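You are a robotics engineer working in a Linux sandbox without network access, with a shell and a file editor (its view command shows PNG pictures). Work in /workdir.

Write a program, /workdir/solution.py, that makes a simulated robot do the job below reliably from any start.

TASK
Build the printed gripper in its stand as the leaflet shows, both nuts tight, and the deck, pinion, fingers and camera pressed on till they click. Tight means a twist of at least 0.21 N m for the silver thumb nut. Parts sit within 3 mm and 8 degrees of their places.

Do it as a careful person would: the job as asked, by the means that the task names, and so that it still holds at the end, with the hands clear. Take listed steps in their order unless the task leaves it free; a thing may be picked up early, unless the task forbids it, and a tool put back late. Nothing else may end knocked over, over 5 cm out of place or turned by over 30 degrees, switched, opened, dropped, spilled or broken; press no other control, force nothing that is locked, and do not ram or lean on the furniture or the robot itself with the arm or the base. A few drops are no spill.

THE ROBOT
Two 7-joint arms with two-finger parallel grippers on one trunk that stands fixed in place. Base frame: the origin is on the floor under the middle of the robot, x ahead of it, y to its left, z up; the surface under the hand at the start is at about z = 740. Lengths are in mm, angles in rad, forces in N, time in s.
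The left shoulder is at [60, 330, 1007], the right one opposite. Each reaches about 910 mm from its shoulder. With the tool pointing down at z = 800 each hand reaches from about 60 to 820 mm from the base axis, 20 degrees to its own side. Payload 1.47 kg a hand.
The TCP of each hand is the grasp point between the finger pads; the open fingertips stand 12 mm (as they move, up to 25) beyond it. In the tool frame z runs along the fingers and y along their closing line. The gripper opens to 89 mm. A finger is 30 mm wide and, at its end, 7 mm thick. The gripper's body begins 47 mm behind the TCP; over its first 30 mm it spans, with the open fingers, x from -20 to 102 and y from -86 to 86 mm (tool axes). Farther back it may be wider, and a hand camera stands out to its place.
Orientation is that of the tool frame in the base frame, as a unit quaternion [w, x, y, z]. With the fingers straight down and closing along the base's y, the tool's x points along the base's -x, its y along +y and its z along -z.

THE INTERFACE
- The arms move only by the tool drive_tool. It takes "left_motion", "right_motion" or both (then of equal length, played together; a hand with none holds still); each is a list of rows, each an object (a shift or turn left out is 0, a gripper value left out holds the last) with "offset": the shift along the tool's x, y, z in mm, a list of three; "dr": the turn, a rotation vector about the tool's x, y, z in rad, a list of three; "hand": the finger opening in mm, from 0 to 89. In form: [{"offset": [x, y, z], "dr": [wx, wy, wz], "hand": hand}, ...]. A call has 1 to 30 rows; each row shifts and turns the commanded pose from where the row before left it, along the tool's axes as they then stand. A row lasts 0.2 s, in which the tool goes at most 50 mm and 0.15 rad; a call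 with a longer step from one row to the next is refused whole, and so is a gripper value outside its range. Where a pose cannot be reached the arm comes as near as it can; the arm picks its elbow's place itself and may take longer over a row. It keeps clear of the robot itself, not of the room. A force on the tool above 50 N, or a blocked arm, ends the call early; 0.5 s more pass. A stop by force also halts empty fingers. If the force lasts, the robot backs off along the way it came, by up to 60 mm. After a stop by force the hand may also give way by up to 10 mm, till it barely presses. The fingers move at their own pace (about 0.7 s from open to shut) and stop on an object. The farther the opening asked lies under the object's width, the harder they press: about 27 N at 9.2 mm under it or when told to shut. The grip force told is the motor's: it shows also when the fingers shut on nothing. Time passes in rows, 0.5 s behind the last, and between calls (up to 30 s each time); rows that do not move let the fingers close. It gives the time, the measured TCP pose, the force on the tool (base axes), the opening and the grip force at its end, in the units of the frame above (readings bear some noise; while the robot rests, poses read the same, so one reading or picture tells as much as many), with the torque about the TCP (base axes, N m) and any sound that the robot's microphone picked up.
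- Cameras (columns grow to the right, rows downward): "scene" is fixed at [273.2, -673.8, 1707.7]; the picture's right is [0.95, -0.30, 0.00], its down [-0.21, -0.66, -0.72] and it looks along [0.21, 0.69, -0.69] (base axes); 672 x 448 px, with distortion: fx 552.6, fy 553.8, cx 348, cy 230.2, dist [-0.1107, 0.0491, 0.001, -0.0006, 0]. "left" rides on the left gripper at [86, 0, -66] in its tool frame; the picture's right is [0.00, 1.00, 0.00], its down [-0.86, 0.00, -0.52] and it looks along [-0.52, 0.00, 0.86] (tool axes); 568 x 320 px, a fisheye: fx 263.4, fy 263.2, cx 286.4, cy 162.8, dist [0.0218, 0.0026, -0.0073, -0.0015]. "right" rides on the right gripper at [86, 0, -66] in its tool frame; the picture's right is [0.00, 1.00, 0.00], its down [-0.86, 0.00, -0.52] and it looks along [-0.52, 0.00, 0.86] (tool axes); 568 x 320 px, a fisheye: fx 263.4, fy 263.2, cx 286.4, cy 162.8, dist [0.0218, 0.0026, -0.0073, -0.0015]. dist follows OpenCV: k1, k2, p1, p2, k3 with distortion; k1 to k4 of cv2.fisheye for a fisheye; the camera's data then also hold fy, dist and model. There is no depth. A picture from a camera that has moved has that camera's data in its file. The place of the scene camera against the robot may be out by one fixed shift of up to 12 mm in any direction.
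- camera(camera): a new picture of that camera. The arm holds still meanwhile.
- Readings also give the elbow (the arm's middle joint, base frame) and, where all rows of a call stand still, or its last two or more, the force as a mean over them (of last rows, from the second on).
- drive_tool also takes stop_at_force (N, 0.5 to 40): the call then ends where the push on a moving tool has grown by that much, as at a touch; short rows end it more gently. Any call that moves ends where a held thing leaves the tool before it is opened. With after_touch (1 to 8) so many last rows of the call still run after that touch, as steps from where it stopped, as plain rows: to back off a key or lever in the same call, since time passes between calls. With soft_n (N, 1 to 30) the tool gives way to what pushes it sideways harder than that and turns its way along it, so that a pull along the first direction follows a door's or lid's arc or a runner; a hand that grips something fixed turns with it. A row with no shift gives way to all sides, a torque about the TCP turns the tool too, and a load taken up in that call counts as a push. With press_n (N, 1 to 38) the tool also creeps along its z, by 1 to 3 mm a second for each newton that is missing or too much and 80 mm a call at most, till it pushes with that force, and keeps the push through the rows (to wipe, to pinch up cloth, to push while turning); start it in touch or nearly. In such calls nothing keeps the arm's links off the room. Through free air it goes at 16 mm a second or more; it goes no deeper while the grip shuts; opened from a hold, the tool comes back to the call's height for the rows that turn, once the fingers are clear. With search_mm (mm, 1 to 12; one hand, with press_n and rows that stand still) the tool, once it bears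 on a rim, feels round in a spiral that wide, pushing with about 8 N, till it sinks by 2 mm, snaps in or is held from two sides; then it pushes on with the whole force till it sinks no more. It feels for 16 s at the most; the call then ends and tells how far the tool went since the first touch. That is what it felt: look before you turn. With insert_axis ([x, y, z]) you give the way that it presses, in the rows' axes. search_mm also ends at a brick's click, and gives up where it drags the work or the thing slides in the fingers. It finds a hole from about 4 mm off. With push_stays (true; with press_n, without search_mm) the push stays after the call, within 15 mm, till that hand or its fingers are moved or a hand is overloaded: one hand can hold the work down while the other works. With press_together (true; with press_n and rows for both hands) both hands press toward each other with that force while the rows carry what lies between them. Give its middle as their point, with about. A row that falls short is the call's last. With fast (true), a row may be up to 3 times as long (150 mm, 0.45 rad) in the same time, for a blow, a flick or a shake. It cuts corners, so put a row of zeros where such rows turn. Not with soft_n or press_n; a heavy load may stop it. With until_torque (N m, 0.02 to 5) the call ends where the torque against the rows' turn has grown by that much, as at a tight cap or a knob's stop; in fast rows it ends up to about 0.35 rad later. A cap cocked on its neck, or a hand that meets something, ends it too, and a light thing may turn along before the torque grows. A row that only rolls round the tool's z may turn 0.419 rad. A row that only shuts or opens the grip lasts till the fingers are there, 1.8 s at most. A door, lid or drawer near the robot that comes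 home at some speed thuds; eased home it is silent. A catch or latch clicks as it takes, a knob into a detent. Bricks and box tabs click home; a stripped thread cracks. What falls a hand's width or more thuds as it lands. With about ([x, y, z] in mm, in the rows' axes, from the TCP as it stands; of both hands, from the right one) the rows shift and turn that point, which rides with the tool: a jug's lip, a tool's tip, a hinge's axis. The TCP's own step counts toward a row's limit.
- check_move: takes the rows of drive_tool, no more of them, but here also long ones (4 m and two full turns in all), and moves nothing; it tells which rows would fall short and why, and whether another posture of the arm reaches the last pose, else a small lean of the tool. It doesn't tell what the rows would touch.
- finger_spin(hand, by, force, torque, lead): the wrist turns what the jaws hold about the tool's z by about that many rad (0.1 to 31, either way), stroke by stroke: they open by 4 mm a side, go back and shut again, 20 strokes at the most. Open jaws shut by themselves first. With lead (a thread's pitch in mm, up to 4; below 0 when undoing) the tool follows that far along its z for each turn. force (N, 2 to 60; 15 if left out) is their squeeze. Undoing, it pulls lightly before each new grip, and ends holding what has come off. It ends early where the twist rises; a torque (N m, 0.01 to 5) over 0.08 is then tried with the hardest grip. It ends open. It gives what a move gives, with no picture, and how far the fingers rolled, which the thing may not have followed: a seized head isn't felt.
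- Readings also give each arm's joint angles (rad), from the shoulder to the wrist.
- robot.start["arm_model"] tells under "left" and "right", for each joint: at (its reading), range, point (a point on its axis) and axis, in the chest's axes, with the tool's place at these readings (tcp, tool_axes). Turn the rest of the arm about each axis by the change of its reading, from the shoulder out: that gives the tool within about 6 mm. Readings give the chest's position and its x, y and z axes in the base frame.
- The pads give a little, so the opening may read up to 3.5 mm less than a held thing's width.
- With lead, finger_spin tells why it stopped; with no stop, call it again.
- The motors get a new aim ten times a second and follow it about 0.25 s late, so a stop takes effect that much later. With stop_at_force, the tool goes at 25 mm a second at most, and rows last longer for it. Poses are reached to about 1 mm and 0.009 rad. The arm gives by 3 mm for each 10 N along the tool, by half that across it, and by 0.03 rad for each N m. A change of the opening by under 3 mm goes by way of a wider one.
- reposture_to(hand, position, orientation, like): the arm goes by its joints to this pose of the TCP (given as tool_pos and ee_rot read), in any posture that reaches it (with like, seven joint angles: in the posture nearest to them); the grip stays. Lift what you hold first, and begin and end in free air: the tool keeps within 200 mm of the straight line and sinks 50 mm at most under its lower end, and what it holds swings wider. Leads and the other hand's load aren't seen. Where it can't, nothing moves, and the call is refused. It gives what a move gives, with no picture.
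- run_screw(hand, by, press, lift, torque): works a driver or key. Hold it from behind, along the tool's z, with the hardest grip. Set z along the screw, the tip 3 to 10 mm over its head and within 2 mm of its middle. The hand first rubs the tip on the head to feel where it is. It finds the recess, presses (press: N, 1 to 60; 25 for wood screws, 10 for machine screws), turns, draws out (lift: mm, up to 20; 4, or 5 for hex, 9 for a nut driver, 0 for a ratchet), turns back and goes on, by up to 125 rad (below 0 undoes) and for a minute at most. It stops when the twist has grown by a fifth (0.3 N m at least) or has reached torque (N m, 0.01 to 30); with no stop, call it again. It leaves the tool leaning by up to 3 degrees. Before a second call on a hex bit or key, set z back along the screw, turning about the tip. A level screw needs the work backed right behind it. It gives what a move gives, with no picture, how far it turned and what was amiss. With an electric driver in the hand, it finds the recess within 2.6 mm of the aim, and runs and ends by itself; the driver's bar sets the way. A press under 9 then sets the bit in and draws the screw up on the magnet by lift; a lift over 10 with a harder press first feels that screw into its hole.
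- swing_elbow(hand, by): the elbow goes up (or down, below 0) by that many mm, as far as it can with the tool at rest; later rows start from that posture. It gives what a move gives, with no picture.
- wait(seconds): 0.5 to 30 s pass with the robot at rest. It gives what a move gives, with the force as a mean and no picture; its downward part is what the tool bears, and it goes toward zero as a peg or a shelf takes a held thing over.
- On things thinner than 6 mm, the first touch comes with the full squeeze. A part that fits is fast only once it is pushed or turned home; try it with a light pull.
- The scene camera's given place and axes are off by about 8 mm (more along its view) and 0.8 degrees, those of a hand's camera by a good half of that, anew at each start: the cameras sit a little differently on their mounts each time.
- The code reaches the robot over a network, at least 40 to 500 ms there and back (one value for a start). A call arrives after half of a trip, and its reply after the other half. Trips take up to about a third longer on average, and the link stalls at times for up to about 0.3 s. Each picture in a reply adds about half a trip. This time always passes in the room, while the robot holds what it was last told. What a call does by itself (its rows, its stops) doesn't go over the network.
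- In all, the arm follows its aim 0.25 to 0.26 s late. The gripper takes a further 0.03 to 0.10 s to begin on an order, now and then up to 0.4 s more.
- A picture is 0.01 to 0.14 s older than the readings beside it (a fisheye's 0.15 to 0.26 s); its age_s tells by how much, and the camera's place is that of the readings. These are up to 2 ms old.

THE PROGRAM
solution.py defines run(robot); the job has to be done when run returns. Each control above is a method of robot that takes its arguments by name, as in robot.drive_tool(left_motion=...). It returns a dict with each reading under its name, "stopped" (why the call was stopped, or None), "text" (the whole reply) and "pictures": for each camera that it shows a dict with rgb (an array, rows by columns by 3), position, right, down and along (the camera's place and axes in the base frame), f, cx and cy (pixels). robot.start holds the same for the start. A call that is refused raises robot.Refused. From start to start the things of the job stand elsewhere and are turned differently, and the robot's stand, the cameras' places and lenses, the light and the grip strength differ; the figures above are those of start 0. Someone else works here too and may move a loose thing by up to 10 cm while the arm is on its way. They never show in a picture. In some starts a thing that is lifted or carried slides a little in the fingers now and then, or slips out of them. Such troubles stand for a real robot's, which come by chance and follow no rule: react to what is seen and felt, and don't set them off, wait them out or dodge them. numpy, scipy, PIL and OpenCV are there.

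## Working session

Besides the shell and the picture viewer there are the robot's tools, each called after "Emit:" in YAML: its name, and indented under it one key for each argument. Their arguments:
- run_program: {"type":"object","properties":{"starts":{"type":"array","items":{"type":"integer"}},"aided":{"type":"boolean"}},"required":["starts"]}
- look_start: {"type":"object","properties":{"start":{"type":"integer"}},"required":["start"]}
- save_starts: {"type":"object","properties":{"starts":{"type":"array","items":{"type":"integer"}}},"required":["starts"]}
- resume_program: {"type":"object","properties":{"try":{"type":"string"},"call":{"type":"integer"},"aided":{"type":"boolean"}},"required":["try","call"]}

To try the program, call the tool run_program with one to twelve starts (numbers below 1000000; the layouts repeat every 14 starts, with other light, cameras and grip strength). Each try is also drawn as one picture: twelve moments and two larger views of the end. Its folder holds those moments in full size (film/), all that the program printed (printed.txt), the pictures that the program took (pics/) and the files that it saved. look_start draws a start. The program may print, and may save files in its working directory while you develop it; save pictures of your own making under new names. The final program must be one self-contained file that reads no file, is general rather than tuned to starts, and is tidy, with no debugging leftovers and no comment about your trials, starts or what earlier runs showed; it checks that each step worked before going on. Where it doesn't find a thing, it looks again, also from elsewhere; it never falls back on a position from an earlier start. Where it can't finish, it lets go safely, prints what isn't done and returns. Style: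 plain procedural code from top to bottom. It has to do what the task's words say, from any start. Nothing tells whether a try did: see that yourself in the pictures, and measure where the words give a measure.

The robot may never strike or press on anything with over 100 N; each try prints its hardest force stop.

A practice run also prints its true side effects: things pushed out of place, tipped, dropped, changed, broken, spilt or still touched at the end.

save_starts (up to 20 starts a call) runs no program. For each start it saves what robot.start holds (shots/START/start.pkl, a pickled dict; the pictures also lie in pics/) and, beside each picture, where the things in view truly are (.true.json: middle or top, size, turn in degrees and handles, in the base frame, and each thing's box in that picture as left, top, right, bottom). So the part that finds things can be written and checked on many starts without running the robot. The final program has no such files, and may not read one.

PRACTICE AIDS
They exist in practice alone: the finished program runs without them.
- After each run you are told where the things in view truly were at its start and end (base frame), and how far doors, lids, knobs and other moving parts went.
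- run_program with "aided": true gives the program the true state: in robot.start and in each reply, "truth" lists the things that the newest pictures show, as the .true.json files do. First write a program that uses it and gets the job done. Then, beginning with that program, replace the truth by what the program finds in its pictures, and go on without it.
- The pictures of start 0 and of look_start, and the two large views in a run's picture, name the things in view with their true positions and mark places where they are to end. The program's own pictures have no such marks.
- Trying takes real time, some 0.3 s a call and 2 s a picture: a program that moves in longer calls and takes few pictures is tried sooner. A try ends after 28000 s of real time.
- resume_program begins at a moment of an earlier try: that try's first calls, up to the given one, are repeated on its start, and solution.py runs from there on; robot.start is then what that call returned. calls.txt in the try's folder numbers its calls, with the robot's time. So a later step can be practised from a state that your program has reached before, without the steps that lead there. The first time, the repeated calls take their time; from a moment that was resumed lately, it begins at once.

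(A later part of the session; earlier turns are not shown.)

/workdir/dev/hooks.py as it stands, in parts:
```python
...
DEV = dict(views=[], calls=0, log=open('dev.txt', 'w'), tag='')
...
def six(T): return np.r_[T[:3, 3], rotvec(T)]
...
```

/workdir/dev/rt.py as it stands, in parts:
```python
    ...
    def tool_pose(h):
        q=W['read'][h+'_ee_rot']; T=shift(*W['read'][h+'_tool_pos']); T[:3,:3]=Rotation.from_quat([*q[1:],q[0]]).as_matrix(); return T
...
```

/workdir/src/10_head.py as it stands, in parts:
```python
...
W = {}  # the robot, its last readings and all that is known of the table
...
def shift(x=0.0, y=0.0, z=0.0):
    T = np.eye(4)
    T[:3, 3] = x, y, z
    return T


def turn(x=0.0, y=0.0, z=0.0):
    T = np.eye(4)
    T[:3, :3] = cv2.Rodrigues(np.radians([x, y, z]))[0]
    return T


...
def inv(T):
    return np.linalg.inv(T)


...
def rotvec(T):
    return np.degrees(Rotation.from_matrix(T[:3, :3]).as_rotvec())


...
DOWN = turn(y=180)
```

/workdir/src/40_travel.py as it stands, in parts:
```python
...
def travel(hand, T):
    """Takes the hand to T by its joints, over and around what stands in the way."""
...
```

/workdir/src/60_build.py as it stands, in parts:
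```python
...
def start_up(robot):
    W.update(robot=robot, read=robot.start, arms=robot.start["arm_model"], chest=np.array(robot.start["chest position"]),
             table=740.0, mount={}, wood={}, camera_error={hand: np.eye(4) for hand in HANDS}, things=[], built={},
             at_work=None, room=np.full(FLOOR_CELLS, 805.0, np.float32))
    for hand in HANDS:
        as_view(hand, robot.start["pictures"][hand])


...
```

```bash
cd /workdir; cat src/40_travel.py src/45_survey.py
```

```text
# ---------------------------------------------------------------- keeping clear of things

FLOOR_CORNER, FLOOR_CELLS = np.array([100.0, -550.0]), (950, 1250)
BALL = np.vstack([level(circle(1, n=12), 0), level(circle(0.7, n=6), -0.7), [[0, 0, -1]]])
PARKED = dict(left=shift(330, 290, 1000) @ turn(z=180) @ DOWN, right=shift(330, -400, 1000) @ turn(z=180) @ DOWN)


@functools.cache
def grown_room(margin):
    return cv2.dilate(W["room"], np.ones((2 * margin + 1,) * 2))


def terrain(margin, without=None, more=()):
    """The heights of all things and of the room in cells of 1 mm, grown sideways by the margin."""
    things = [(kind, T, margin) for kind, T in known(without)] + list(more)
    solids = [(apply(T, s.reshape(-1, 3)), m) for kind, T, m in things for s in SHAPES[kind]["solids"]]
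    ground = np.zeros(FLOOR_CELLS, np.float32)
    for corners, grow in sorted(solids, key=lambda s: s[0][:, 2].max()):
        outline = (corners[:, None, :2] + circle(grow - 0.3, n=8) - FLOOR_CORNER).reshape(-1, 2)[:, ::-1]
        cv2.fillConvexPoly(ground, cv2.convexHull(np.round(outline * 8).astype(np.int32)), corners[:, 2].max(), shift=3)
    return np.maximum(ground, grown_room(margin), out=ground)


def headroom(points, ground):
    i, j = np.clip(points[:, :2] - FLOOR_CORNER + 0.5, 0, np.subtract(FLOOR_CELLS, 1)).astype(int).T
    return np.min(points[:, 2] - ground[i, j])


@functools.cache
def hand_skin(opening):
    """Points over the hand's surface, in the tool frame."""
    points = []
    for solid in hand_solids(opening):
        low, high = solid.min((0, 1)), solid.max((0, 1))
        counts = 2 + ((high - low) / (5 if high[2] > -20 else 9)).astype(int)
        grid = np.stack(np.meshgrid(*map(np.linspace, low, high, counts)), -1).reshape(-1, 3)
        points.append(grid[np.any((grid == low) | (grid == high), axis=1)])
    return np.vstack(points)


def arm_skin(hand, q):
    p = forward(hand, q)[1]
    return np.vstack([c + r * BALL for c, r in ((p[3], 100), ((p[3] + p[5]) / 2, 85), (p[5], 80), (p[6], 55))])


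def held_by(hand):
    return next((t for t in W["things"] if t["hand"] == hand), None)


def loaded_skin(hand):
    """Points over the hand and over what it holds."""
    load = held_by(hand)
    points = hand_skin(round(opening_of(hand)))
    return points if load is None else np.vstack([points, apply(load["in_hand"], SHAPES[load["kind"]]["skin"])])


def reachable(hand, T, ground):
    q = posture(hand, T)
    return q is not None and headroom(arm_skin(hand, q), ground) > 0


def way_is_clear(hand, postures, ground):
    points = loaded_skin(hand)[::3]
    return all(headroom(np.vstack([apply(forward(hand, q)[0], points), arm_skin(hand, q)]), ground) > 10
               for a, b in zip(postures, postures[1:])
               for q in np.linspace(a, b, int(np.abs(b - a).max() / 0.04) + 3)[1:-1])


def lifted(hand, T, height, inward):
    """T at that height over the table or more, and drawn toward the table's middle till the arm reaches it."""
    middle = np.array([430.0, 0.3 * shoulder(hand)[1], max(T[2, 3], W["table"] + height)])
    for share in np.linspace(inward, 1, 11):
        U = shift(*(middle - T[:3, 3]) * [share, share, 1]) @ T
        if posture(hand, U) is not None:
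            return U
    return T


def travel(hand, T):
    """Takes the hand to T by its joints, over and around what stands in the way."""
    other = HANDS[hand == "left"]
    if W["at_work"] == other:
        W["at_work"] = None
        travel(other, PARKED[other])
    start, ground = tool_pose(hand), terrain(8)
    routes = [[T]]
    for inward, height in itertools.product((0, 0.3, 1), (170, 250)):
        a, b = lifted(hand, start, height, inward), lifted(hand, T, height, inward)
        routes += [[b, T], [a, T], [a, b, T]]
    for route in routes:
        postures = [posture(hand, U) for U in route]
        if all(q is not None for q in postures) and way_is_clear(hand, [joints_of(hand)] + postures, ground):
            break
    else:
        raise Trouble(f"the {hand} hand has no clear way")
    W["at_work"] = W["at_work"] if T is PARKED[hand] else hand
    for U, q in zip(route, postures):
        quaternion = np.roll(Rotation.from_matrix(U[:3, :3]).as_quat(), 1)
        reply = command("reposture_to", hand=hand, position=U[:3, 3].tolist(), orientation=quaternion.tolist(),
                        like=q.tolist())
        if reply["stopped"]:
            raise Trouble(f"the {hand} arm was stopped on its way: {reply['stopped']}")


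def look(hand):
    """A picture from the hand's camera, once the arm has come to rest."""
    command("wait", seconds=0.5)
    return as_view(hand, W["robot"].camera(camera=hand)["pictures"][hand])


def look_at(hand, aim, distance, stances):
    """A picture of a point from the first (yaw, pitch) of the tool that is within reach, or None."""
    ground = terrain(12)
    for yaw, pitch in stances:
        T = turn(z=yaw) @ turn(y=pitch) @ DOWN
        T = shift(*aim - apply(T @ W["mount"][hand], [0, 0, distance])) @ T
        if headroom(apply(T, loaded_skin(hand)), ground) > 15 and reachable(hand, T, ground):
            travel(hand, T)
            return look(hand)
    return None

# ---------------------------------------------------------------- the table

def stand_in(view, stand):
    """Where the corners of the stand show in a picture, and how sure that is."""
    fits = []
    for z in (-5, 0, 5):
        T = search("stand", stand[:2, 3], 14, [view], [(shift(z=z), 360)], turns=[heading(stand)])[1]
        fits.append(refine("stand", T, [view], (3, 3, 3, 0.2, 0.2, 1), spreads=(2, 2, 1.5, 1, 1, 1)))
    T, support = max(fits, key=lambda f: f[1])
    return pixels(view, apply(inv(camera_pose(view)) @ T, SHAPES["stand"]["corners"])), support


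def calibrate(stand, views):
    """Finds how the cameras truly sit on the hands from pictures of the stand. Returns the stand's pose."""
    def frames(x):
        errors = {hand: W["camera_error"][hand] @ nudge(x[6 * i + 6:]) for i, hand in enumerate(HANDS)}
        return [inv(v["nominal"] @ errors[v["hand"]]) @ stand @ nudge(x) for v in views]

    def misses(x):
        off = [(pixels(v, apply(T, SHAPES["stand"]["corners"])) - uv) * sure ** 3
               for v, T, (uv, sure) in zip(views, frames(x), seen)]
        return np.r_[np.ravel(off) / 3, x / sigma]

    seen = [stand_in(view, stand) for view in views]
    sigma = np.array([8, 8, 0.5, 0.02, 0.02, 2] + [4, 4, 4, 0.4, 0.4, 0.4] * 2)
    x = optimize.least_squares(misses, np.zeros(18), loss="soft_l1", f_scale=0.3).x
    for spreads in ((1.5, 1.5, 1), (1, 1, 1), None):
        stand = stand @ nudge(x)
        for i, hand in enumerate(HANDS):
            W["camera_error"][hand] = W["camera_error"][hand] @ nudge(x[6 * i + 6:])
        if spreads:
            sights = [(v,) + visible_edges("stand", stand, v) for v in views]
            x, support = fit_edges(sights, frames, sigma / 4, spreads)
    return stand, support


def footprints(things, margin):
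    """The cells of the table's grid that these things cover."""
    covered = np.zeros(table_grid().shape[:2], np.uint8)
    for kind, T in things:
        for solid in SHAPES[kind]["solids"]:
            outline = (apply(T, solid.reshape(-1, 3)) - table_grid()[0, 0])[:, 1::-1] * 2
            cv2.fillConvexPoly(covered, cv2.convexHull(outline.astype(np.int32)), 1, shift=3)
    return ndimage.distance_transform_edt(covered == 0) * 4 <= margin


def known(without=None):
    return [(t["kind"], t["pose"]) for t in W["things"] if t is not without and not t["hand"]]


def add_thing(kind, pose, fixed=False):
    W["things"].append(dict(kind=kind, pose=pose, fixed=fixed, hand=None))
    return W["things"][-1]


def find_bounds(views):
    """Where the table's wood ends: at the wall to the left and at the leaflet behind the stand."""
    wood, _ = colour_map("wood", views, 0)
    x, y = table_grid()[:, 0, 0], table_grid()[0, :, 1]
    along_wall = np.percentile(wood[(x > 450) & (x < 850)], 50, axis=0)
    along_leaflet = np.percentile(wood[:, np.abs(y - W["stand"][1, 3]) < 150], 85, axis=1)
    W["wall"] = y[(y > W["stand"][1, 3] + 200) & ((along_wall < 0.5) | (y == y[-1]))][0] - 2
    W["leaflet"] = x[(x > W["stand"][0, 3] + 150) & ((along_leaflet < 0.5) | (x == x[-1]))][0] - 2


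def map_room(views):
    """The heights of the table, the wall, the leaflet and whatever else is not a known thing."""
    wood, _ = colour_map("wood", views, 0)
    clutter = ndimage.binary_opening((wood < 0.7) & ~footprints(known(), 16), np.ones((9, 9)))
    x, y = table_grid()[..., 0], table_grid()[..., 1]
    clutter &= (y < W["wall"]) & (x > 280)
    runs, _ = ndimage.label(wood[np.searchsorted(x[:, 0], W["leaflet"] + 8)] < 0.5)
    span = ndimage.binary_dilation(runs == runs[np.searchsorted(y[0], W["stand"][1, 3])], iterations=5)
    beyond = x - W["leaflet"] - np.where(span, 0, 90)
    heights = np.maximum(80 * (clutter & ~(span & (beyond > -30))), (beyond > -3) * (10 + 2.7 * beyond))
    heights = np.where(y < W["wall"], heights, 2000)
    i, j = [np.clip((np.arange(n) + a - b + 2) // 4, 0, m - 1).astype(int)
            for n, a, b, m in zip(FLOOR_CELLS, FLOOR_CORNER, table_grid()[0, 0], wood.shape)]
    W["room"] = (W["table"] + heights[np.ix_(i, j)]).astype(np.float32)
    grown_room.cache_clear()


def missing(kind):
    return COUNTS[kind] - sum(t["kind"] == kind for t in W["things"])


def in_socket(kind, T):
    """The pose T, raised if it is that of the mast standing in its block."""
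    held = kind == "mast" and lean(T) < 10 and any(k == "block" and apart(T, U) < 45 for k, U in known())
    return raised(T, W["table"] + SOCKET_HEIGHT - T[2, 3]) if held else T


def find_things(views):
    """Finds the loose things anew: the surest first, and toppled ones last."""
    W["things"] = [t for t in W["things"] if t["fixed"] or t["hand"]]
    x, y = table_grid()[..., 0], table_grid()[..., 1]
    on_table = (y < W["wall"] - 5) & (x > 260) & (x < W["leaflet"] + np.where(np.abs(y - W["stand"][1, 3]) > 220, 25, -10))
    for least, extra, toppled in ((0.45, 1, False), (0.4, 5, False), (0.35, 3, True), (0.25, 3, False), (0.2, 3, True)):
        allowed, others = on_table & ~footprints([k for k in known() if k[0] not in ("block", "rest")], 5), known()
        pool = [(score, kind, T) for kind in COUNTS if missing(kind) > 0
                for score, T in candidates(kind, views, allowed, missing(kind) + extra, others, toppled)]
        for score, kind, T in sorted(pool, key=lambda p: -p[0]):
            middle = apply(T, SHAPES[kind]["middle"])
            taken = any(within(SHAPES[k]["hulls"], apply(inv(U), [[*middle[:2], U[2, 3] + 3], middle]), 4).any()
                        for k, U in known() if {k, kind} not in ({"mast", "block"}, {"cover", "rest"}))
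            if score > least and missing(kind) > 0 and not taken:
                add_thing(kind, T)["score"] = score
    for thing in W["things"]:
        if not thing["fixed"] and not thing["hand"]:
            thing["pose"] = in_socket(thing["kind"], thing["pose"])


def survey_views(offset=0):
    """Pictures of the whole table from above."""
    lines = [("right", -130, (420, 590, 760)), ("left", 90, (420, 590, 760)), ("left", 300, (760, 590, 420))]
    views = [look_at(hand, np.array([x - offset, y - offset, W["table"]]), 290, [(180, 22), (180, 32)])
             for hand, y, xs in lines for x in xs]
    return [view for view in views if view is not None]
```

```bash
cd /workdir; cat src/50_handling.py src/60_build.py; cat dev/hooks.py dev/x2.py dev/rt.py dev/build.sh
```

```text
# ---------------------------------------------------------------- taking and setting down

ACROSS_Y, ACROSS_X, ALL_ROUND = (0, 180), (90, 270), tuple(range(0, 360, 30))
# Where the fingers take a part: a point in it, its width there, the turns of the hand, and the fingertips' height
# for putting it in (None for a grip that only serves to fetch it).
GRIPS = dict(case=[((0, 0, 30), 56, ACROSS_X, 22), ((-23, 0, 32), 44, ACROSS_Y, None)],
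             motor=[((0, 0, 22), 35.2, ACROSS_Y + ACROSS_X, 15)],
             deck=[((x, 0, 11), 54, ACROSS_Y, 4) for x in (41, -41)] + [((x, 0, 11), 54, ACROSS_Y, None) for x in (66, -66)]
             + [((0, -46, 10), 22, ACROSS_X, None), ((0, 45, 10), 46, ACROSS_X, None)],
             pinion=[((0, 0, 17), 16.2, ALL_ROUND, 12.5)],
             rack=[((21.15, 2.4, 26), 8.2, ACROSS_Y, 16), ((21.15, 2.4, 26), 11.7, ACROSS_X, 16),
                   ((-8, 0, 7), 12.8, ACROSS_Y, None)],
             cover=[((0, 0, 3), 54, ACROSS_Y, 0.8)] + [((x, 0, 3), 54, ACROSS_Y, None) for x in (35, -35)],
             nut=[((0, 0, 17), 27.2, ALL_ROUND, 10)],
             finger=[((0, 0, 11), 35, ACROSS_Y, 4), ((0, 0, 11), 26, ACROSS_X, None),
                     ((-8.1, -9.6, 46), 15.8, ACROSS_Y, None), ((-8.1, -9.6, 46), 9.8, ACROSS_X, None)],
             tip=[((0, 0, 15), 22.7, ACROSS_Y, 8), ((0, 0, 15), 16.8, ACROSS_X, 8)],
             board=[((0, y, 30), 36, ACROSS_X, 24) for y in (9, -9)] + [((0, 0, 25), 36, ACROSS_X, None)],
             mast=[((0, y, 40), 12, ACROSS_X, 36) for y in (7, -7)] + [((x, 0, 40), 12, ACROSS_Y, 36) for x in (7, -7)],
             camera=[((0, 0, 12), 26, ALL_ROUND, 5)])
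# How far the fingers open beyond a part on each side, and how far they keep from other things: best first.
ROOM = ((6, 6), (5, 3), (3.5, 1))


def grip_at(point, beyond, width, angle, pitch=0, roll=0):
    """The tool's pose in a part's frame, with the fingertips that far beyond the point."""
    return shift(*point) @ turn(z=angle) @ DOWN @ turn(y=pitch) @ turn(x=roll) @ shift(z=beyond - fingertip(width))


def upright_grips(kind):
    return [(grip_at(point, point[2] - height, width, angle), width)
            for point, width, angles, height in GRIPS[kind] if height is not None for angle in angles]


def tilted_grips(kind, T):
    """Grips on a part at T with the tool no more than 50 degrees off upright, the steepest first."""
    grips = []
    for (point, width, angles, _), pitch, roll in itertools.product(GRIPS[kind], range(-165, 181, 15),
                                                                    (0, 5, -5, 10, -10, 14, -14)):
        lever = np.linalg.norm((point - SHAPES[kind]["middle"])[:2])
        for angle, beyond in itertools.product(angles, (12, 9, 6, 3)):
            G = grip_at(point, beyond, width, angle, pitch, roll)
            tilt, slant = lean(T @ G @ DOWN), abs(np.degrees(np.arcsin((T @ G)[2, 1])))
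            if tilt < 50 and slant < 15 and beyond > 1.5 + width / 2 * np.sin(np.radians(slant)):
                grips.append((tilt + 3 * slant + 3 * abs(roll) - 2 * beyond + 0.2 * lever, G, width, roll))
    return [g[1:] for g in sorted(grips, key=lambda g: g[0])]


def surroundings(thing, pose, margin):
    """The terrain with the part at that pose: grown by the margin, and grown more for hovering."""
    return terrain(margin, thing, [(thing["kind"], pose, 1)]), terrain(10, thing, [(thing["kind"], pose, 10)])


def hovering(T, points, ground, least=25):
    """T raised till these points, given in its frame, are well above the ground."""
    return raised(T, max(least, 18 - headroom(apply(T, points), ground)))


def workable(hand, T, width, gap, grounds, points=None):
    """The pose to hover at, if the hand can come down to T and shut or open there; else None."""
    ground, wide = grounds
    opened = hand_skin(round(width + 2 * gap))
    if (headroom(apply(T, opened), ground) < 0.5
            or apply(T, hand_skin(round(width)))[:, 2].min() < W["table"] + 0.7):
        return None
    above = hovering(T, opened if points is None else np.vstack([opened, points]), wide)
    if above[2, 3] < T[2, 3] + 150 and reachable(hand, T, ground) and reachable(hand, above, ground):
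        return above
    return None


def plan_direct(thing, pose, goals):
    """How the left hand takes the part at that pose from above, to put it in at one of the goals; or None."""
    if lean(pose) > 5:
        return None
    skin, at_goal, allowed = SHAPES[thing["kind"]]["skin"], (terrain(1, thing), terrain(10, thing)), {}
    for gap, margin in ROOM:
        grounds, plans = surroundings(thing, pose, margin), []
        for index, (G, width) in enumerate(upright_grips(thing["kind"])):
            above = workable("left", pose @ G, width, gap, grounds)
            for goal in goals if above is not None else ():
                key = np.round(goal @ G, 1).tobytes()
                if key not in allowed:
                    allowed[key] = workable("left", goal @ G, width, 3.5, at_goal, apply(inv(G), skin)) is not None
                if allowed[key]:
                    turns = abs(wrap(heading(above) - heading(tool_pose("left")))) + abs(heading(goal @ G))
                    plans.append((turns + 1000 * (width != GRIPS[thing["kind"]][0][1]),
                                  dict(hand="left", grip=G, width=width, gap=gap, above=above, goal=goal)))
        if plans:
            return min(plans, key=lambda p: p[0])[1]
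    return None


def free_spots(thing):
    """Places on the table in front of the robot, those with most room first."""
    ground = terrain(1, thing, [("deck", W["stand"], 30)])
    free = ndimage.distance_transform_edt(ground[::5, ::5] < W["table"] + 1) * 5
    x, y = np.mgrid[370:620:20, -220:360:20].reshape(2, -1)
    room = free[((x - FLOOR_CORNER[0]) // 5).astype(int), ((y - FLOOR_CORNER[1]) // 5).astype(int)]
    radius = np.linalg.norm(SHAPES[thing["kind"]]["size"][:2]) / 2
    merit = np.minimum(room, radius + 50) - 0.1 * np.hypot(x - 480, y - 20)
    spots = []
    for i in np.argsort(-merit):
        if all(np.hypot(x[i] - a, y[i] - b) > 50 for a, b in spots):
            spots.append((x[i], y[i]))
    return spots[:8]


def plan_landing(hand, thing, G, width, rest, useful):
    """A pose on the table at which the hand can set the part down and leave it, and which is useful; or None."""
    skin, grounds, tries = SHAPES[thing["kind"]]["skin"], (terrain(8, thing), terrain(10, thing)), 0
    for x, y in free_spots(thing):
        poses = [shift(x, y, W["table"]) @ turn(z=angle) @ rest for angle in range(0, 360, 30)]
        for P in sorted(poses, key=lambda P: abs(wrap(heading(P @ G) - heading(thing["pose"] @ G)))):
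            if (tries < 12 and headroom(apply(P, skin), grounds[0]) > -1
                    and workable(hand, P @ G, width, 4, grounds, apply(inv(G), skin)) is not None):
                if useful(P):
                    return P
                tries += 1
    return None


def plan_fetch(thing, useful):
    """How either hand takes the part as it lies and sets it down where it is of use; or None."""
    kind, pose = thing["kind"], thing["pose"]
    rest = resting_poses(kind)[0][0]
    hands = sorted(HANDS, key=lambda hand: np.linalg.norm(pose[:3, 3] - shoulder(hand)) - 60 * (hand == "left"))
    grips, tries = [g for g in tilted_grips(kind, pose) if lean(rest @ g[0] @ DOWN) < 50], 0
    for gap, margin in ROOM[1:]:
        grounds = surroundings(thing, pose, margin)
        for (G, width, roll), hand in itertools.product(grips, hands):
            release = rest @ G @ turn(x=-roll)
            spare = apply(release, hand_skin(round(width)))[:, 2].min() - 1
            above = workable(hand, pose @ G, width, gap, grounds) if (roll or spare > -0.3) and tries < 8 else None
            if above is not None:
                release = inv(rest) @ raised(release, max(0, -spare))
                landing = plan_landing(hand, thing, release, width, rest, useful)
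                if landing is not None:
                    return dict(hand=hand, grip=G, width=width, gap=gap, above=above, landing=landing,
                                release=landing @ release)
                tries += 1
    return None


def inspect(thing, view):
    """Finds a loose part anew in a close picture."""
    kind, others = thing["kind"], known(thing)
    middle = apply(thing["pose"], SHAPES[kind]["middle"])
    rests = [(in_socket(kind, shift(*middle[:2], W["table"]) @ T)[2, 3] - W["table"] - T[2, 3], T, period)
             for T, period in resting_poses(kind)]
    score, T = search(kind, middle, 10, [view], [(raised(T, z), period) for z, T, period in rests], others)
    if score < 0.55 and resting_poses(kind, True):
        score, T = max((score, T), search(kind, middle, 10, [view], resting_poses(kind, True), others),
                       key=lambda found: found[0])
    thing["score"] = score
    if score < 0.35:
        raise Trouble(f"the {kind} is not where it was")
    return T


def nearest_twin(kind, T, like):
    """Of the poses in which the part looks the same as at T, the one nearest to the other pose."""
    period = PERIODS.get(kind, 360) or 1
    return max((T @ turn(z=a) for a in range(0, 360, period)), key=lambda U: np.trace(U[:3, :3].T @ like[:3, :3]))


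def take(thing, plan):
    """Takes a part as planned. Returns False, with nothing taken, if it doesn't lie as the plan expects."""
    hand, kind, width = plan["hand"], thing["kind"], plan["width"]
    set_grip(hand, width + 2 * plan["gap"])
    travel(hand, plan["above"])
    expected = thing["pose"]
    thing["pose"] = nearest_twin(kind, inspect(thing, look(hand)), expected)
    T = thing["pose"] @ plan["grip"]
    above = workable(hand, T, width, plan["gap"], surroundings(thing, thing["pose"], 1))
    if above is None or apart(expected, thing["pose"]) > 8 or np.linalg.norm(rotvec(inv(expected) @ thing["pose"])) > 20:
        return False
    if move(hand, above) or move(hand, T, step=4, stop_at_force=8):
        move(hand, above)
        raise Trouble(f"the fingers met something on their way down to the {kind}")
    set_grip(hand, width - 10)
    if not width - 6 < opening_of(hand) < width + 4:
        set_grip(hand, width + 2 * plan["gap"])
        move(hand, above)
        raise Trouble(f"the fingers did not shut on the {kind}")
    view = look(hand)
    thing["pose"], support = refine(kind, thing["pose"], [view], (2, 2, 0, 0, 0, 4 * (PERIODS.get(kind) != 0)), known(thing))
    thing.update(hand=hand, in_hand=inv(view["tool"]) @ thing["pose"], width=width, first=view, support=support)
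    carry(hand, hovering(view["tool"], loaded_skin(hand), terrain(10)), step=10)
    return True


def carry(hand, *poses, **options):
    stopped = move(hand, *poses, **options)
    if stopped:
        raise Trouble(f"the {hand} hand was stopped: {stopped}")


def let_go(hand, gap):
    thing = held_by(hand)
    thing.update(pose=tool_pose(hand) @ thing["in_hand"], hand=None)
    set_grip(hand, thing["width"] + 2 * gap)


def rise(hand):
    carry(hand, hovering(tool_pose(hand), loaded_skin(hand), terrain(10)), step=10)


def set_down(hand, T):
    """Lowers the tool to T, or till what it holds meets the table, and leaves the part there."""
    points = loaded_skin(hand)
    travel(hand, hovering(T, points, terrain(10)))
    low = raised(T, W["table"] - apply(T, points)[:, 2].min())
    if not move(hand, raised(low, 5), step=5, stop_at_force=5):
        move(hand, raised(low, -4), step=0.8, stop_at_force=3)
    let_go(hand, 4)
    rise(hand)

# ---------------------------------------------------------------- building

HALF_TURN = turn(z=180)
# The leaflet's steps: the part, what it sits on and where, how deep it goes in, and the force that clicks it home.
STEPS = (("case", "stand", shift(z=8), 8, 0),
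         ("motor", "case", shift(z=5), 42, 0),
         ("deck", "case", shift(z=42), 6, 30),
         ("pinion", "deck", shift(z=8), 15, 30),
         ("back rack", "deck", shift(9, 16.5, 8), 11, 0),
         ("front rack", "deck", HALF_TURN @ shift(9, 16.5, 8), 11, 0),
         ("cover", "deck", shift(z=18.8), 28, 0),
         ("right nut", "deck", shift(74, 0, 23.8), 7, 0),
         ("left nut", "deck", shift(-74, 0, 23.8), 7, 0),
         ("right finger", "back rack", shift(18.3, -7, 17), 21, 30),
         ("left finger", "front rack", shift(18.3, -7, 17), 21, 30),
         ("right tip", "right finger", shift(-8.1, -9.6, 37), 21, 0),
         ("left tip", "left finger", shift(-8.1, -9.6, 37), 21, 0),
         ("board", "deck", shift(0, 36.5, 4), 12, 0),
         ("mast", "deck", shift(0, -38.1, 4), 12, 0),
         ("camera", "mast", shift(z=50), 9, 30))


def get_ready():
    """Finds the stand, the cameras' true places, the room and all parts."""
    views = survey_views()
    x, y = table_grid()[..., 0], table_grid()[..., 1]
    _, stand = max(candidates("stand", views, (x > 400) & (x < 800) & (y > -100) & (y < 400), 4), key=lambda f: f[0])
    stand = nearest_twin("stand", stand, turn(z=-90))
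    aim = stand[:3, 3] + [0, 0, 10]
    close = [look_at("left", aim, 185, [(yaw, pitch), (yaw, 25)])
             for yaw, pitch in ((225, -15), (270, 0), (315, 20), (180, 5), (135, -15), (90, 0), (45, 20))]
    close += [look_at("right", aim, 185, [(yaw, 10), (yaw, 25), (225, 35)]) for yaw in (225, 150)]
    W["stand"], support = calibrate(stand, [view for view in close if view is not None])
    W["table"] = W["stand"][2, 3]
    W["built"]["stand"] = add_thing("stand", W["stand"], fixed=True)
    find_bounds(views)
    find_things(views)
    for kind, T in known():
        if kind == "cover" and T[2, 3] > W["table"] + 5:
            add_thing("rest", raised(T, -REST_HEIGHT), fixed=True)
    map_room(views)


def pick_up(kind, goal):
    """Gets a part of that kind into the left hand, upright. Returns it and its goal."""
    goals = [goal @ turn(z=a) for a in range(0, 360, PERIODS.get(kind, 360) or 30)]
    for _ in range(8):
        loose = [t for t in W["things"] if t["kind"] == kind and not t["fixed"]]
        if not loose:
            raise Trouble(f"no {kind} was seen")
        loose.sort(key=lambda t: apart(t["pose"], goal))
        for thing in loose:
            plan = plan_direct(thing, thing["pose"], goals)
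            if plan:
                break
        else:
            for thing in loose:
                plan = plan_fetch(thing, lambda P: plan_direct(thing, P, goals) is not None)
                if plan:
                    break
            else:
                raise Trouble(f"no hand can take the {kind} as it lies")
        if take(thing, plan):
            if "goal" in plan:
                return thing, plan["goal"]
            set_down(plan["hand"], plan["release"])
            thing["pose"] = plan["landing"]
    raise Trouble(f"the {kind} could not be taken")


def settle(hand, T):
    """Brings the tool to T as exactly as the arm allows."""
    for _ in range(3):
        error = inv(T) @ tool_pose(hand)
        if np.abs(error[:2, 3]).max() < 0.3 and np.abs(rotvec(error)).max() < 0.3:
            return
        carry(hand, T, rest=1)


def held_pose(thing, view):
    """The pose of the held part in the tool's frame, as the picture shows it, and how well it fits."""
    tool = view["tool"]
    T, support = refine(thing["kind"], tool @ thing["in_hand"], [view], (3, 0.5, 3, 0.5, 5, 0.5), axes=tool)
    return inv(tool) @ T, support


def press(hand, force, rows=8, **options):
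    return command("drive_tool", **{hand + "_motion": [dict(offset=[0, 0, 0])] * rows}, press_n=force, **options)


def put_in(thing, goal, support, depth, force):
    """Puts the part that the left hand holds in its place."""
    hand, kind = "left", thing["kind"]
    on_support = inv(support["pose"]) @ goal
    travel(hand, hovering(goal @ inv(thing["in_hand"]), loaded_skin(hand), terrain(10)))
    view = look(hand)
    before, now = held_pose(thing, thing["first"]), held_pose(thing, view)
    say(kind, 'in hand', six(thing["in_hand"]), thing['support'], 'first', six(before[0] @ inv(thing["in_hand"])), before[1], 'now', six(now[0] @ inv(thing["in_hand"])), now[1])
    others = known(support) + [(kind, view["tool"] @ thing["in_hand"])]
    T, s = refine(support["kind"], support["pose"], [view], (0.5, 0.5, 0, 0, 0, 0.5), others, (1.5, 1, 1))
    say('support', support['kind'], six(inv(support["pose"]) @ T), s)
    T = support["pose"] @ on_support @ inv(thing["in_hand"])
    carry(hand, raised(T, depth + 5), step=10, rest=1)
    settle(hand, raised(T, depth + 5))
    move(hand, raised(T, -4), step=max(1.0, (depth + 9) / 29), stop_at_force=5)
    say('lowered', six(inv(goal) @ tool_pose(hand) @ thing["in_hand"]))
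    if tool_pose(hand)[2, 3] > T[2, 3] + 3 and not force:
        press(hand, 12, search_mm=4)
        say('searched', six(inv(goal) @ tool_pose(hand) @ thing["in_hand"]))
    if force:
        for f in (10, 20, force):
            press(hand, f)
            say('pressed', f, six(inv(goal) @ tool_pose(hand) @ thing["in_hand"]))
    let_go(hand, 3.5)
    rise(hand)
    view = look(hand)
    T, s = refine(kind, thing["pose"], [view], (1, 1, 0, 0, 0, 2), known(thing))
    U, s2 = refine(kind, thing["pose"], [view], (1, 1, 3, 2, 2, 2), known(thing))
    say('placed', six(inv(goal) @ T), s, 'free', six(inv(goal) @ U), s2)
    thing.update(pose=T, fixed=True)


def start_up(robot):
    W.update(robot=robot, read=robot.start, arms=robot.start["arm_model"], chest=np.array(robot.start["chest position"]),
             table=740.0, mount={}, wood={}, camera_error={hand: np.eye(4) for hand in HANDS}, things=[], built={},
             at_work=None, room=np.full(FLOOR_CELLS, 805.0, np.float32))
    for hand in HANDS:
        as_view(hand, robot.start["pictures"][hand])


def build_step(name, on, offset, depth, force):
    support = W["built"][on]
    thing, goal = pick_up(name.split()[-1], support["pose"] @ offset)
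    put_in(thing, goal, support, depth, force)
    W["built"][name] = thing

# ================================================================ dev hooks
import pickle, time, os
np.set_printoptions(precision=2, suppress=True, linewidth=170)
DEV = dict(views=[], calls=0, log=open('dev.txt', 'w'), tag='')
def say(*a): print(f"[{DEV['calls']}]", *a, file=DEV['log'], flush=True)
def six(T): return np.r_[T[:3, 3], rotvec(T)]
_command, _as_view = command, as_view
def command(name, **a):
    t = time.time()
    r = _command(name, **a); DEV['calls'] += 1
    h = a.get('hand') or ('right' if 'right_motion' in a else 'left' if 'left_motion' in a else DEV.get('hand', 'left')); DEV['hand'] = h
    if 'truth' in r: DEV['truth'] = r['truth']
    extra = [l for l in r['text'].split('\n') if l and not l.split(':')[0] in r and not l.startswith(('truth', 'chest'))]
    if name != 'wait' or extra:
        say(f"  {name[:9]} {h[0]} t={r['time_s']} n={len(a.get(h + '_motion', []))}", {k: v for k, v in a.items() if k not in ('left_motion', 'right_motion', 'position', 'orientation', 'like', 'hand')} or '',
            r[h + '_tool_pos'], 'F', r[h + '_force'], 'M', r[h + '_moment'], 'w', r[h + '_grip_width'], r[h + '_finger_force'], r['stopped'] or '', ' | '.join(extra)[:300])
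    return r
def as_view(hand, picture):
    v = _as_view(hand, picture); v['tag'] = f"{len(DEV['views'])}:{DEV['tag']}"
    DEV['views'].append({k: (v[k].astype(np.uint8) if k == 'rgb' else v[k]) for k in v if k != 'tone'})
    DEV['views'][-1]['things'] = [dict(t) for t in W.get('things', [])]
    return v
_look = look
def look(hand):
    v = _look(hand); DEV['calls'] += 1; say('  picture', v['tag']); return v
def state(): return {k: v for k, v in W.items() if k not in ('robot', 'read', 'room')} | dict(room=np.round(W['room']).astype(np.int16))
def checkpoint(name):
    import gzip
    pickle.dump(state(), gzip.open(f"state_{DEV['calls']}_{name}.pkl.gz", 'wb')); say('CHECKPOINT', name)
def dump(): pickle.dump(dict(views=DEV['views'], W=state()), open('log.pkl', 'wb'))
def resume(robot, path):
    import gzip
    W.update(pickle.load(gzip.open(path, 'rb')), robot=robot, read=robot.start); W['room'] = W['room'].astype(np.float32)
    DEV['calls'] = int(path.split('state_')[1].split('_')[0])
def told(kind):
    S = inv(W['stand'])
    for t in DEV.get('truth', []):
        if t['name'].split()[-1] == kind: say('   truth', kind, apply(S, t['centre']).round(1), 'yaw', wrap(t['yaw'] - heading(W['stand'])).round(), 'tilt', t['tilt'], t['foot_top_z'])
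def wrapped(name):
    f = globals()[name]
    def g(*a, **k):
        t = time.process_time(); r = f(*a, **k)
        if name.startswith('plan'):
            if r and 'landing' in r or time.process_time() - t > 3: say(name, a[0]['kind'], f'{time.process_time() - t:.1f}s', r and {k: (six(v).round() if isinstance(v, np.ndarray) else v) for k, v in r.items()})
        elif name == 'inspect': say('inspect', a[0]['kind'], round(a[0]['score'], 2), six(r).round(1), 'moved', round(apart(r, a[0]['pose']), 1))
        return r
    globals()[name] = g
for _n in ('plan_fetch', 'inspect'): wrapped(_n)
RESUME = None
LAST = 'front rack'
def run(robot):
    import traceback
    try:
        if RESUME: resume(robot, RESUME)
        else:
            start_up(robot); DEV['tag'] = 'ready'; get_ready(); checkpoint('ready')
        for step in STEPS:
            if step[0] in W['built']: continue
            DEV['tag'] = step[0]; say('=====', step[0])
            build_step(*step); told(step[0].split()[-1]); checkpoint(step[0].replace(' ', ''))
            if step[0] == LAST: break
    except Exception:
        print(traceback.format_exc()[-700:])
    dump()
"""dev: load the run-time code with stubs, and logged pictures as views"""
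import glob,pickle,json,os
os.environ['OMP_NUM_THREADS']='1'
for _f in sorted(glob.glob('/workdir/src/[0-9]*.py')): exec(compile(open(_f).read(),_f,'exec'))
from sheet import sheet
np.set_printoptions(precision=2,suppress=True,linewidth=170)
def reset(): W.clear(); W.update(mount={},camera_error={h:np.eye(4) for h in HANDS},table=740.,wood={})
def setread(h,p,R,w):
    q=Rotation.from_matrix(R).as_quat(); W.setdefault('read',{}).update({h+'_tool_pos':p,h+'_ee_rot':[q[3],*q[:3]],h+'_grip_width':w})
if 'tool_pose' not in globals():
    def tool_pose(h):
        q=W['read'][h+'_ee_rot']; T=shift(*W['read'][h+'_tool_pos']); T[:3,:3]=Rotation.from_quat([*q[1:],q[0]]).as_matrix(); return T
    def opening_of(h): return W['read'][h+'_grip_width']
def logview(d):
    h=d['hand']; setread(h,*d['poses'][h],d['w'][h]); v=as_view(h,d); v['tag']=d['tag']; return v
def startviews(s):
    st=pickle.load(open(f'/workdir/shots/{s}/start.pkl','rb')); W['read']=st
    return [dict(as_view(h,st['pictures'][h]),tag='start_'+h) for h in HANDS]
def loadlog(run): return [logview(d) for d in pickle.load(open(f'/workdir/runs/{run}/log.pkl','rb')) if d['hand']!='scene']
FLAT=shift(0,20,6.5)@turn(x=90)
def truepose(t):
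    k=t['name'].split()[-1]; s=SHAPES[k]; R=turn(z=t['yaw'])@(turn(x=90) if t['tilt']==90 else np.eye(4))
    T=shift(*t['centre'])@R@shift(*-s['middle']); 
    if k not in('cover','mast'): T[2,3]+=740-apply(T,s['corners'])[:,2].min()
    return k,T
def truths(s):
    T={}
    for c in ['left','right','scene']:
        for t in json.load(open(f'/workdir/shots/{s%14}/pics/000_{c}.true.json'))['things']: T[(t['name'],tuple(t['centre']))]=t
    return [truepose(t) for t in T.values()]
def draw(view,things,out=None,gamma=.7,others=(),pad=16):
    o=view['rgb'][:,:,::-1]; U=[pixels(view,apply(inv(camera_pose(view))@T,visible_edges(k,T,view,others)[0])) for k,T in things]
    A=np.vstack(U) if U else np.zeros((0,2))
    if out and len(A): c=(A.min(0)+A.max(0))/2;k=out/(np.ptp(A,axis=0).max()+pad);size=(out,out)
    else: c=np.array([284,160]);k=1.5;size=(852,480)
    M=np.array([[-k,0,size[0]/2+k*c[0]],[0,-k,size[1]/2+k*c[1]]])
    o=(255*(np.clip(cv2.warpAffine(o,M,size,flags=cv2.INTER_CUBIC),0,255)/255)**gamma).astype(np.uint8)
    for u in A@M[:,:2].T+M[:,2]: cv2.circle(o,tuple(np.round(u*8).astype(int)),6,(0,255,0),-1,cv2.LINE_AA,3)
    cv2.putText(o,view.get('tag',''),(3,14),0,0.45,(0,255,255),1); return o
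def loadrun(run):
    d=pickle.load(open(f'/workdir/runs/{run}/log.pkl','rb')); W.clear(); W.update(d['W']); W['room']=W['room'].astype(np.float32)
    for v in d['views']: v['rgb']=v['rgb'].astype(np.float32); v['tone']=np.sqrt(v['rgb']*255)
    return d['views']
def six(T): return np.r_[T[:3,3],rotvec(T)]
def loadcal(s):
    A=loadrun(f'005_start{s}'); S,W['camera_error']=pickle.load(open(f'/workdir/tmp/cal{s}.pkl','rb')); W['table']=S[2,3]; W['wood']={}; W['stand']=S
    for v in A:
        for k in [k for k in v if k in('grid','tints') or isinstance(k,tuple)]: del v[k]
    return [v for v in A if 'survey' in v['tag']],A
#!/bin/bash
# build.sh            -> final program
# build.sh a.py b.py  -> src + hooks + extra dev files
cd /workdir
if [ $# -eq 0 ]; then cat src/[0-9]*.py > solution.py; else (cat src/[0-9]*.py dev/hooks.py; for f in "$@"; do cat dev/$f; done) > solution.py; fi
python3 -m py_compile solution.py && wc -l solution.py
```

```bash
cd /workdir; ls runs/006_start3; grep -n "===== case" runs/006_start3/dev.txt; sed -n '/===== case/,$p' runs/006_start3/dev.txt | cut -c1-420; tail -20 runs/006_start3/calls.txt | cut -c1-200
```

```text
calls.txt
dev.txt
film
film.png
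log.pkl
pics
printed.txt
solution.py
state_50_ready.pkl.gz
state_75_case.pkl.gz
36:[50] ===== case
[50] ===== case
[51]   drive_too l t=109.8 n=1  [330.5, 290.0, 999.6] F [-0.1, 0.4, 0.1] M [0.0, -0.03, 0.03] w 67.9 0.0  
[52]   reposture r t=112.8 n=0  [329.6, -399.9, 999.5] F [0.7, -0.2, 0.8] M [-0.01, -0.01, 0.01] w 88.8 0.0  
[53]   reposture l t=115.8 n=0  [478.9, -9.5, 825.7] F [-0.5, 0.6, 1.1] M [-0.01, -0.02, -0.01] w 67.9 0.0  
[55]   picture 18:case
[55] inspect case 0.6 [478.1 -10.  740.3   0.    0.  -84.2] moved 0.3
[56]   drive_too l t=120.0 n=1  [477.0, -9.8, 824.6] F [-0.4, -0.1, -0.8] M [0.03, -0.01, -0.03] w 67.9 0.0  
[57]   drive_too l t=122.9 n=11 {'stop_at_force': 8} [478.1, -11.2, 784.8] F [-0.3, -0.3, -1.0] M [0.03, 0.03, 0.02] w 67.9 0.1  
[58]   drive_too l t=124.0 n=1  [478.3, -11.1, 783.8] F [-0.1, -0.3, -0.3] M [0.02, 0.0, -0.02] w 55.9 25.5  
[60]   picture 19:case
[61]   drive_too l t=126.9 n=3  [480.0, -7.9, 809.0] F [0.3, -0.4, -0.5] M [-0.01, 0.0, 0.01] w 55.9 25.1  
[62]   reposture l t=128.5 n=0  [606.1, 142.5, 910.1] F [-0.2, 0.3, -0.1] M [0.01, -0.04, -0.04] w 55.9 25.6  
[63]   reposture l t=129.6 n=0  [606.3, 143.1, 816.6] F [0.0, -0.4, -0.8] M [0.04, 0.0, 0.02] w 55.9 25.6  
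[65]   picture 20:case
[65] case in hand [ -1.12   1.59  43.24 127.13 126.91   0.  ] 0.6087090233783683 first [ 0.    0.1  -0.3   0.28  0.41  0.28] 0.6509780389812827 now [-0.07  0.06 -0.25  0.11  0.48 -0.01] 0.6682899173496933
[65] support stand [ 0.04 -0.12  0.   -0.   -0.    0.02] 0.73676583590406
[66]   drive_too l t=132.6 n=3  [606.6, 142.2, 804.5] F [0.1, 0.3, -0.5] M [-0.01, 0.0, 0.0] w 55.9 25.0  
[67]   drive_too l t=133.7 n=2  [607.1, 143.6, 804.9] F [-0.3, -0.6, 0.1] M [-0.03, 0.04, 0.02] w 55.9 25.2  
[68]   drive_too l t=134.8 n=2  [605.2, 143.1, 804.8] F [0.3, -0.6, -0.2] M [0.01, -0.01, -0.03] w 55.9 25.0  
[69]   drive_too l t=135.9 n=2  [606.4, 142.7, 803.6] F [0.4, -0.3, -0.7] M [0.0, 0.02, -0.02] w 55.9 25.3  
[70]   drive_too l t=137.7 n=17 {'stop_at_force': 5} [606.6, 143.4, 799.8] F [0.3, 0.8, 0.1] M [-0.01, -0.05, 0.01] w 55.9 25.4 stopped in row 5 (left hand): the force on the tool changed by as much as was asked; the commanded pose now lies on the row's line, as far along as the tool got 
[70] lowered [-0.48  0.14  8.28 -0.14  0.09 -0.09]
[71]   drive_too l t=142.5 n=8 {'press_n': 12, 'search_mm': 4} [605.9, 140.6, 792.0] F [0.0, -0.8, 1.0] M [-0.02, 0.01, 0.01] w 55.9 25.0 stopped in row 8 (left hand): it sank and bears again, or is held from two sides; the commanded pose is now the measured one 
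[71] searched [ 2.49 -0.73  0.49 -0.37 -0.14 -0.09]
[72]   drive_too l t=143.6 n=1  [606.0, 140.6, 791.9] F [0.3, 0.4, 0.8] M [0.01, 0.01, 0.04] w 62.8 0.0  
[73]   drive_too l t=145.4 n=5  [606.2, 141.8, 835.1] F [-0.2, -0.5, -0.2] M [-0.03, -0.02, 0.04] w 62.8 0.1  
[75]   picture 21:case
[75] placed [ 1.99  0.46  0.49 -0.37 -0.14 -0.44] 0.32641128922688784 free [ 2.02  0.27 -0.15  0.17 -0.11 -0.22] 0.3316132090403166
[75]    truth case [ 0.6 -0.4 31.7] yaw -0.0 tilt 0 [748.0, 796.0]
[75] CHECKPOINT case
[75] ===== motor
[76]   drive_too l t=150.3 n=1  [606.0, 141.5, 834.9] F [-0.4, -0.3, 1.0] M [-0.01, -0.01, 0.01] w 46.7 0.0  
[77]   reposture l t=152.4 n=0  [599.6, -35.7, 909.4] F [1.0, -0.2, -0.4] M [0.0, 0.0, 0.02] w 46.7 0.0  
[78]   reposture l t=153.6 n=0  [599.7, -35.3, 815.4] F [-0.1, 0.4, -0.8] M [0.02, -0.01, -0.02] w 46.7 0.1  
[80]   picture 22:motor
[80] inspect motor 0.39 [586.3 -23.4 757.9  86.1  30.7  30.7] moved 17.7
61 126.9 s drive_tool
62 128.5 s reposture_to
63 129.6 s reposture_to
64 130.8 s wait
65 131.0 s camera
66 132.6 s drive_tool
67 133.7 s drive_tool
68 134.8 s drive_tool
69 135.9 s drive_tool
70 137.7 s drive_tool
71 142.5 s drive_tool
72 143.6 s drive_tool
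73 145.4 s drive_tool
74 146.6 s wait
75 146.8 s camera
76 150.3 s drive_tool
77 152.4 s reposture_to
78 153.6 s reposture_to
79 154.8 s wait
80 155.0 s camera
```

View /workdir/start0/pics/000_scene.png

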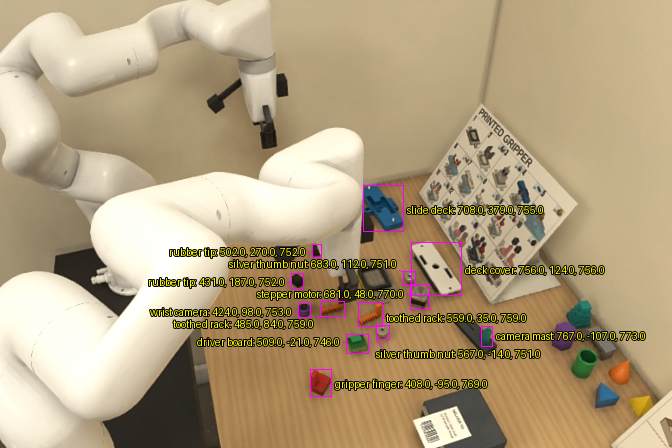

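```bash
cd /workdir; cat > dev/x3.py <<'E'
def run(robot):
    start_up(robot)
    print('can read', os.path.exists('/workdir/runs/006_start3/state_50_ready.pkl.gz'), os.getcwd())
    W['at_work']='right'
    T=shift(606,141,880)@turn(z=180)@DOWN
    travel('left',T)
    cmd=[T]
    def rep(tag): 
        e=six(tool_pose('left'))[:3]-cmd[0][:3,3]; print(tag.ljust(22), e.round(1), rotvec(tool_pose('left')@inv(cmd[0])).round(2), file=DEV['log'])
    def go(d,n=1,rest=0,**o):
        rows=[dict(offset=(cmd[0][:3,:3].T@np.array(d,float)/n).tolist())]*n+[dict(offset=[0,0,0])]*rest
        W['read']=robot.drive_tool(left_motion=rows,**o); cmd[0]=shift(*d)@cmd[0]; rep(f'{d} n{n} r{rest}')
    rep('rep')
    W['read']=robot.wait(seconds=1); rep('wait')
    go((0,0,0)); go((0,0,0),rest=3)
    for d in ((0,0,-20),(0,0,-20),(0,0,40),(0,0,-40)): go(d,4)
    W['read']=robot.wait(seconds=1); rep('wait')
    for k in range(6): go((0.5,0,0))
    for k in range(6): go((-0.5,0,0))
    for k in range(6): go((0,0.5,0))
    for k in range(6): go((0,-0.5,0))
    for k in range(6): go((0,0,1))
    for k in range(8): go((0,0,-1))
    for k in range(2): go((0,0,20),20); go((0,0,-20),20)
    for k in range(3):
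        T=shift(606+k*.7,141,840)@turn(z=180)@DOWN; travel('left',T); cmd[0]=T; rep('rep')
    print(W['read']['text'][:1500], file=DEV['log'])
E
dev/build.sh x3.py
```

```text
1329 solution.py
```

Emit:
run_program:
  starts: [3]
  aided: true

```text
start 3: the program ran to its end; ended at 76 s after 55 calls; force stops 0; side effects: none; picture: runs/007_start3/film.png
truly, at the start (base frame, mm): motor case middle [478.0, -11.0, 764.0], turned -84.0 degrees; stepper motor middle [599.0, -37.0, 770.0], turned -49.0 degrees; deck cover middle [782.0, 93.0, 756.0], turned -90.0 degrees; camera mast middle [761.0, -113.0, 773.0], turned -112.0 degrees; driver board middle [677.0, -9.0, 746.0], turned 172.0 degrees; toothed rack middle [503.0, 385.0, 759.0], turned -58.0 degrees; rubber tip middle [526.0, 82.0, 752.0], turned 95.0 degrees; toothed rack middle [396.0, 202.0, 759.0], turned 173.0 degrees; rubber tip middle [698.0, 89.0, 752.0], turned 5.0 degrees; slide deck middle [733.0, 333.0, 755.0], turned -112.0 degrees; pinion middle [438.0, 339.0, 751.0], turned 173.0 degrees; wrist camera middle [763.0, -239.0, 753.0], turned -26.0 degrees; gripper finger middle [626.0, -117.0, 769.0], turned -153.0 degrees; silver thumb nut middle [468.0, 179.0, 751.0], turned -130.0 degrees; gripper finger middle [492.0, 286.0, 769.0], turned 176.0 degrees; silver thumb nut middle [664.0, -183.0, 751.0], turned -66.0 degrees
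truly, at the end (base frame, mm): motor case middle [478.0, -11.0, 764.0], turned -84.0 degrees; stepper motor middle [599.0, -37.0, 770.0], turned -49.0 degrees; deck cover middle [782.0, 93.0, 756.0], turned -90.0 degrees; camera mast middle [761.0, -113.0, 773.0], turned -112.0 degrees; driver board middle [677.0, -9.0, 746.0], turned 172.0 degrees; toothed rack middle [503.0, 385.0, 759.0], turned -58.0 degrees; rubber tip middle [526.0, 82.0, 752.0], turned 95.0 degrees; toothed rack middle [396.0, 202.0, 759.0], turned 173.0 degrees; rubber tip middle [698.0, 89.0, 752.0], turned 5.0 degrees; slide deck middle [733.0, 333.0, 755.0], turned -112.0 degrees; pinion middle [438.0, 339.0, 751.0], turned 173.0 degrees; wrist camera middle [763.0, -239.0, 753.0], turned -26.0 degrees; gripper finger middle [626.0, -117.0, 769.0], turned -153.0 degrees; silver thumb nut middle [468.0, 179.0, 751.0], turned -130.0 degrees; gripper finger middle [492.0, 286.0, 769.0], turned 176.0 degrees; silver thumb nut middle [664.0, -183.0, 751.0], turned -66.0 degrees
can read True /workdir/runs/007_start3
```

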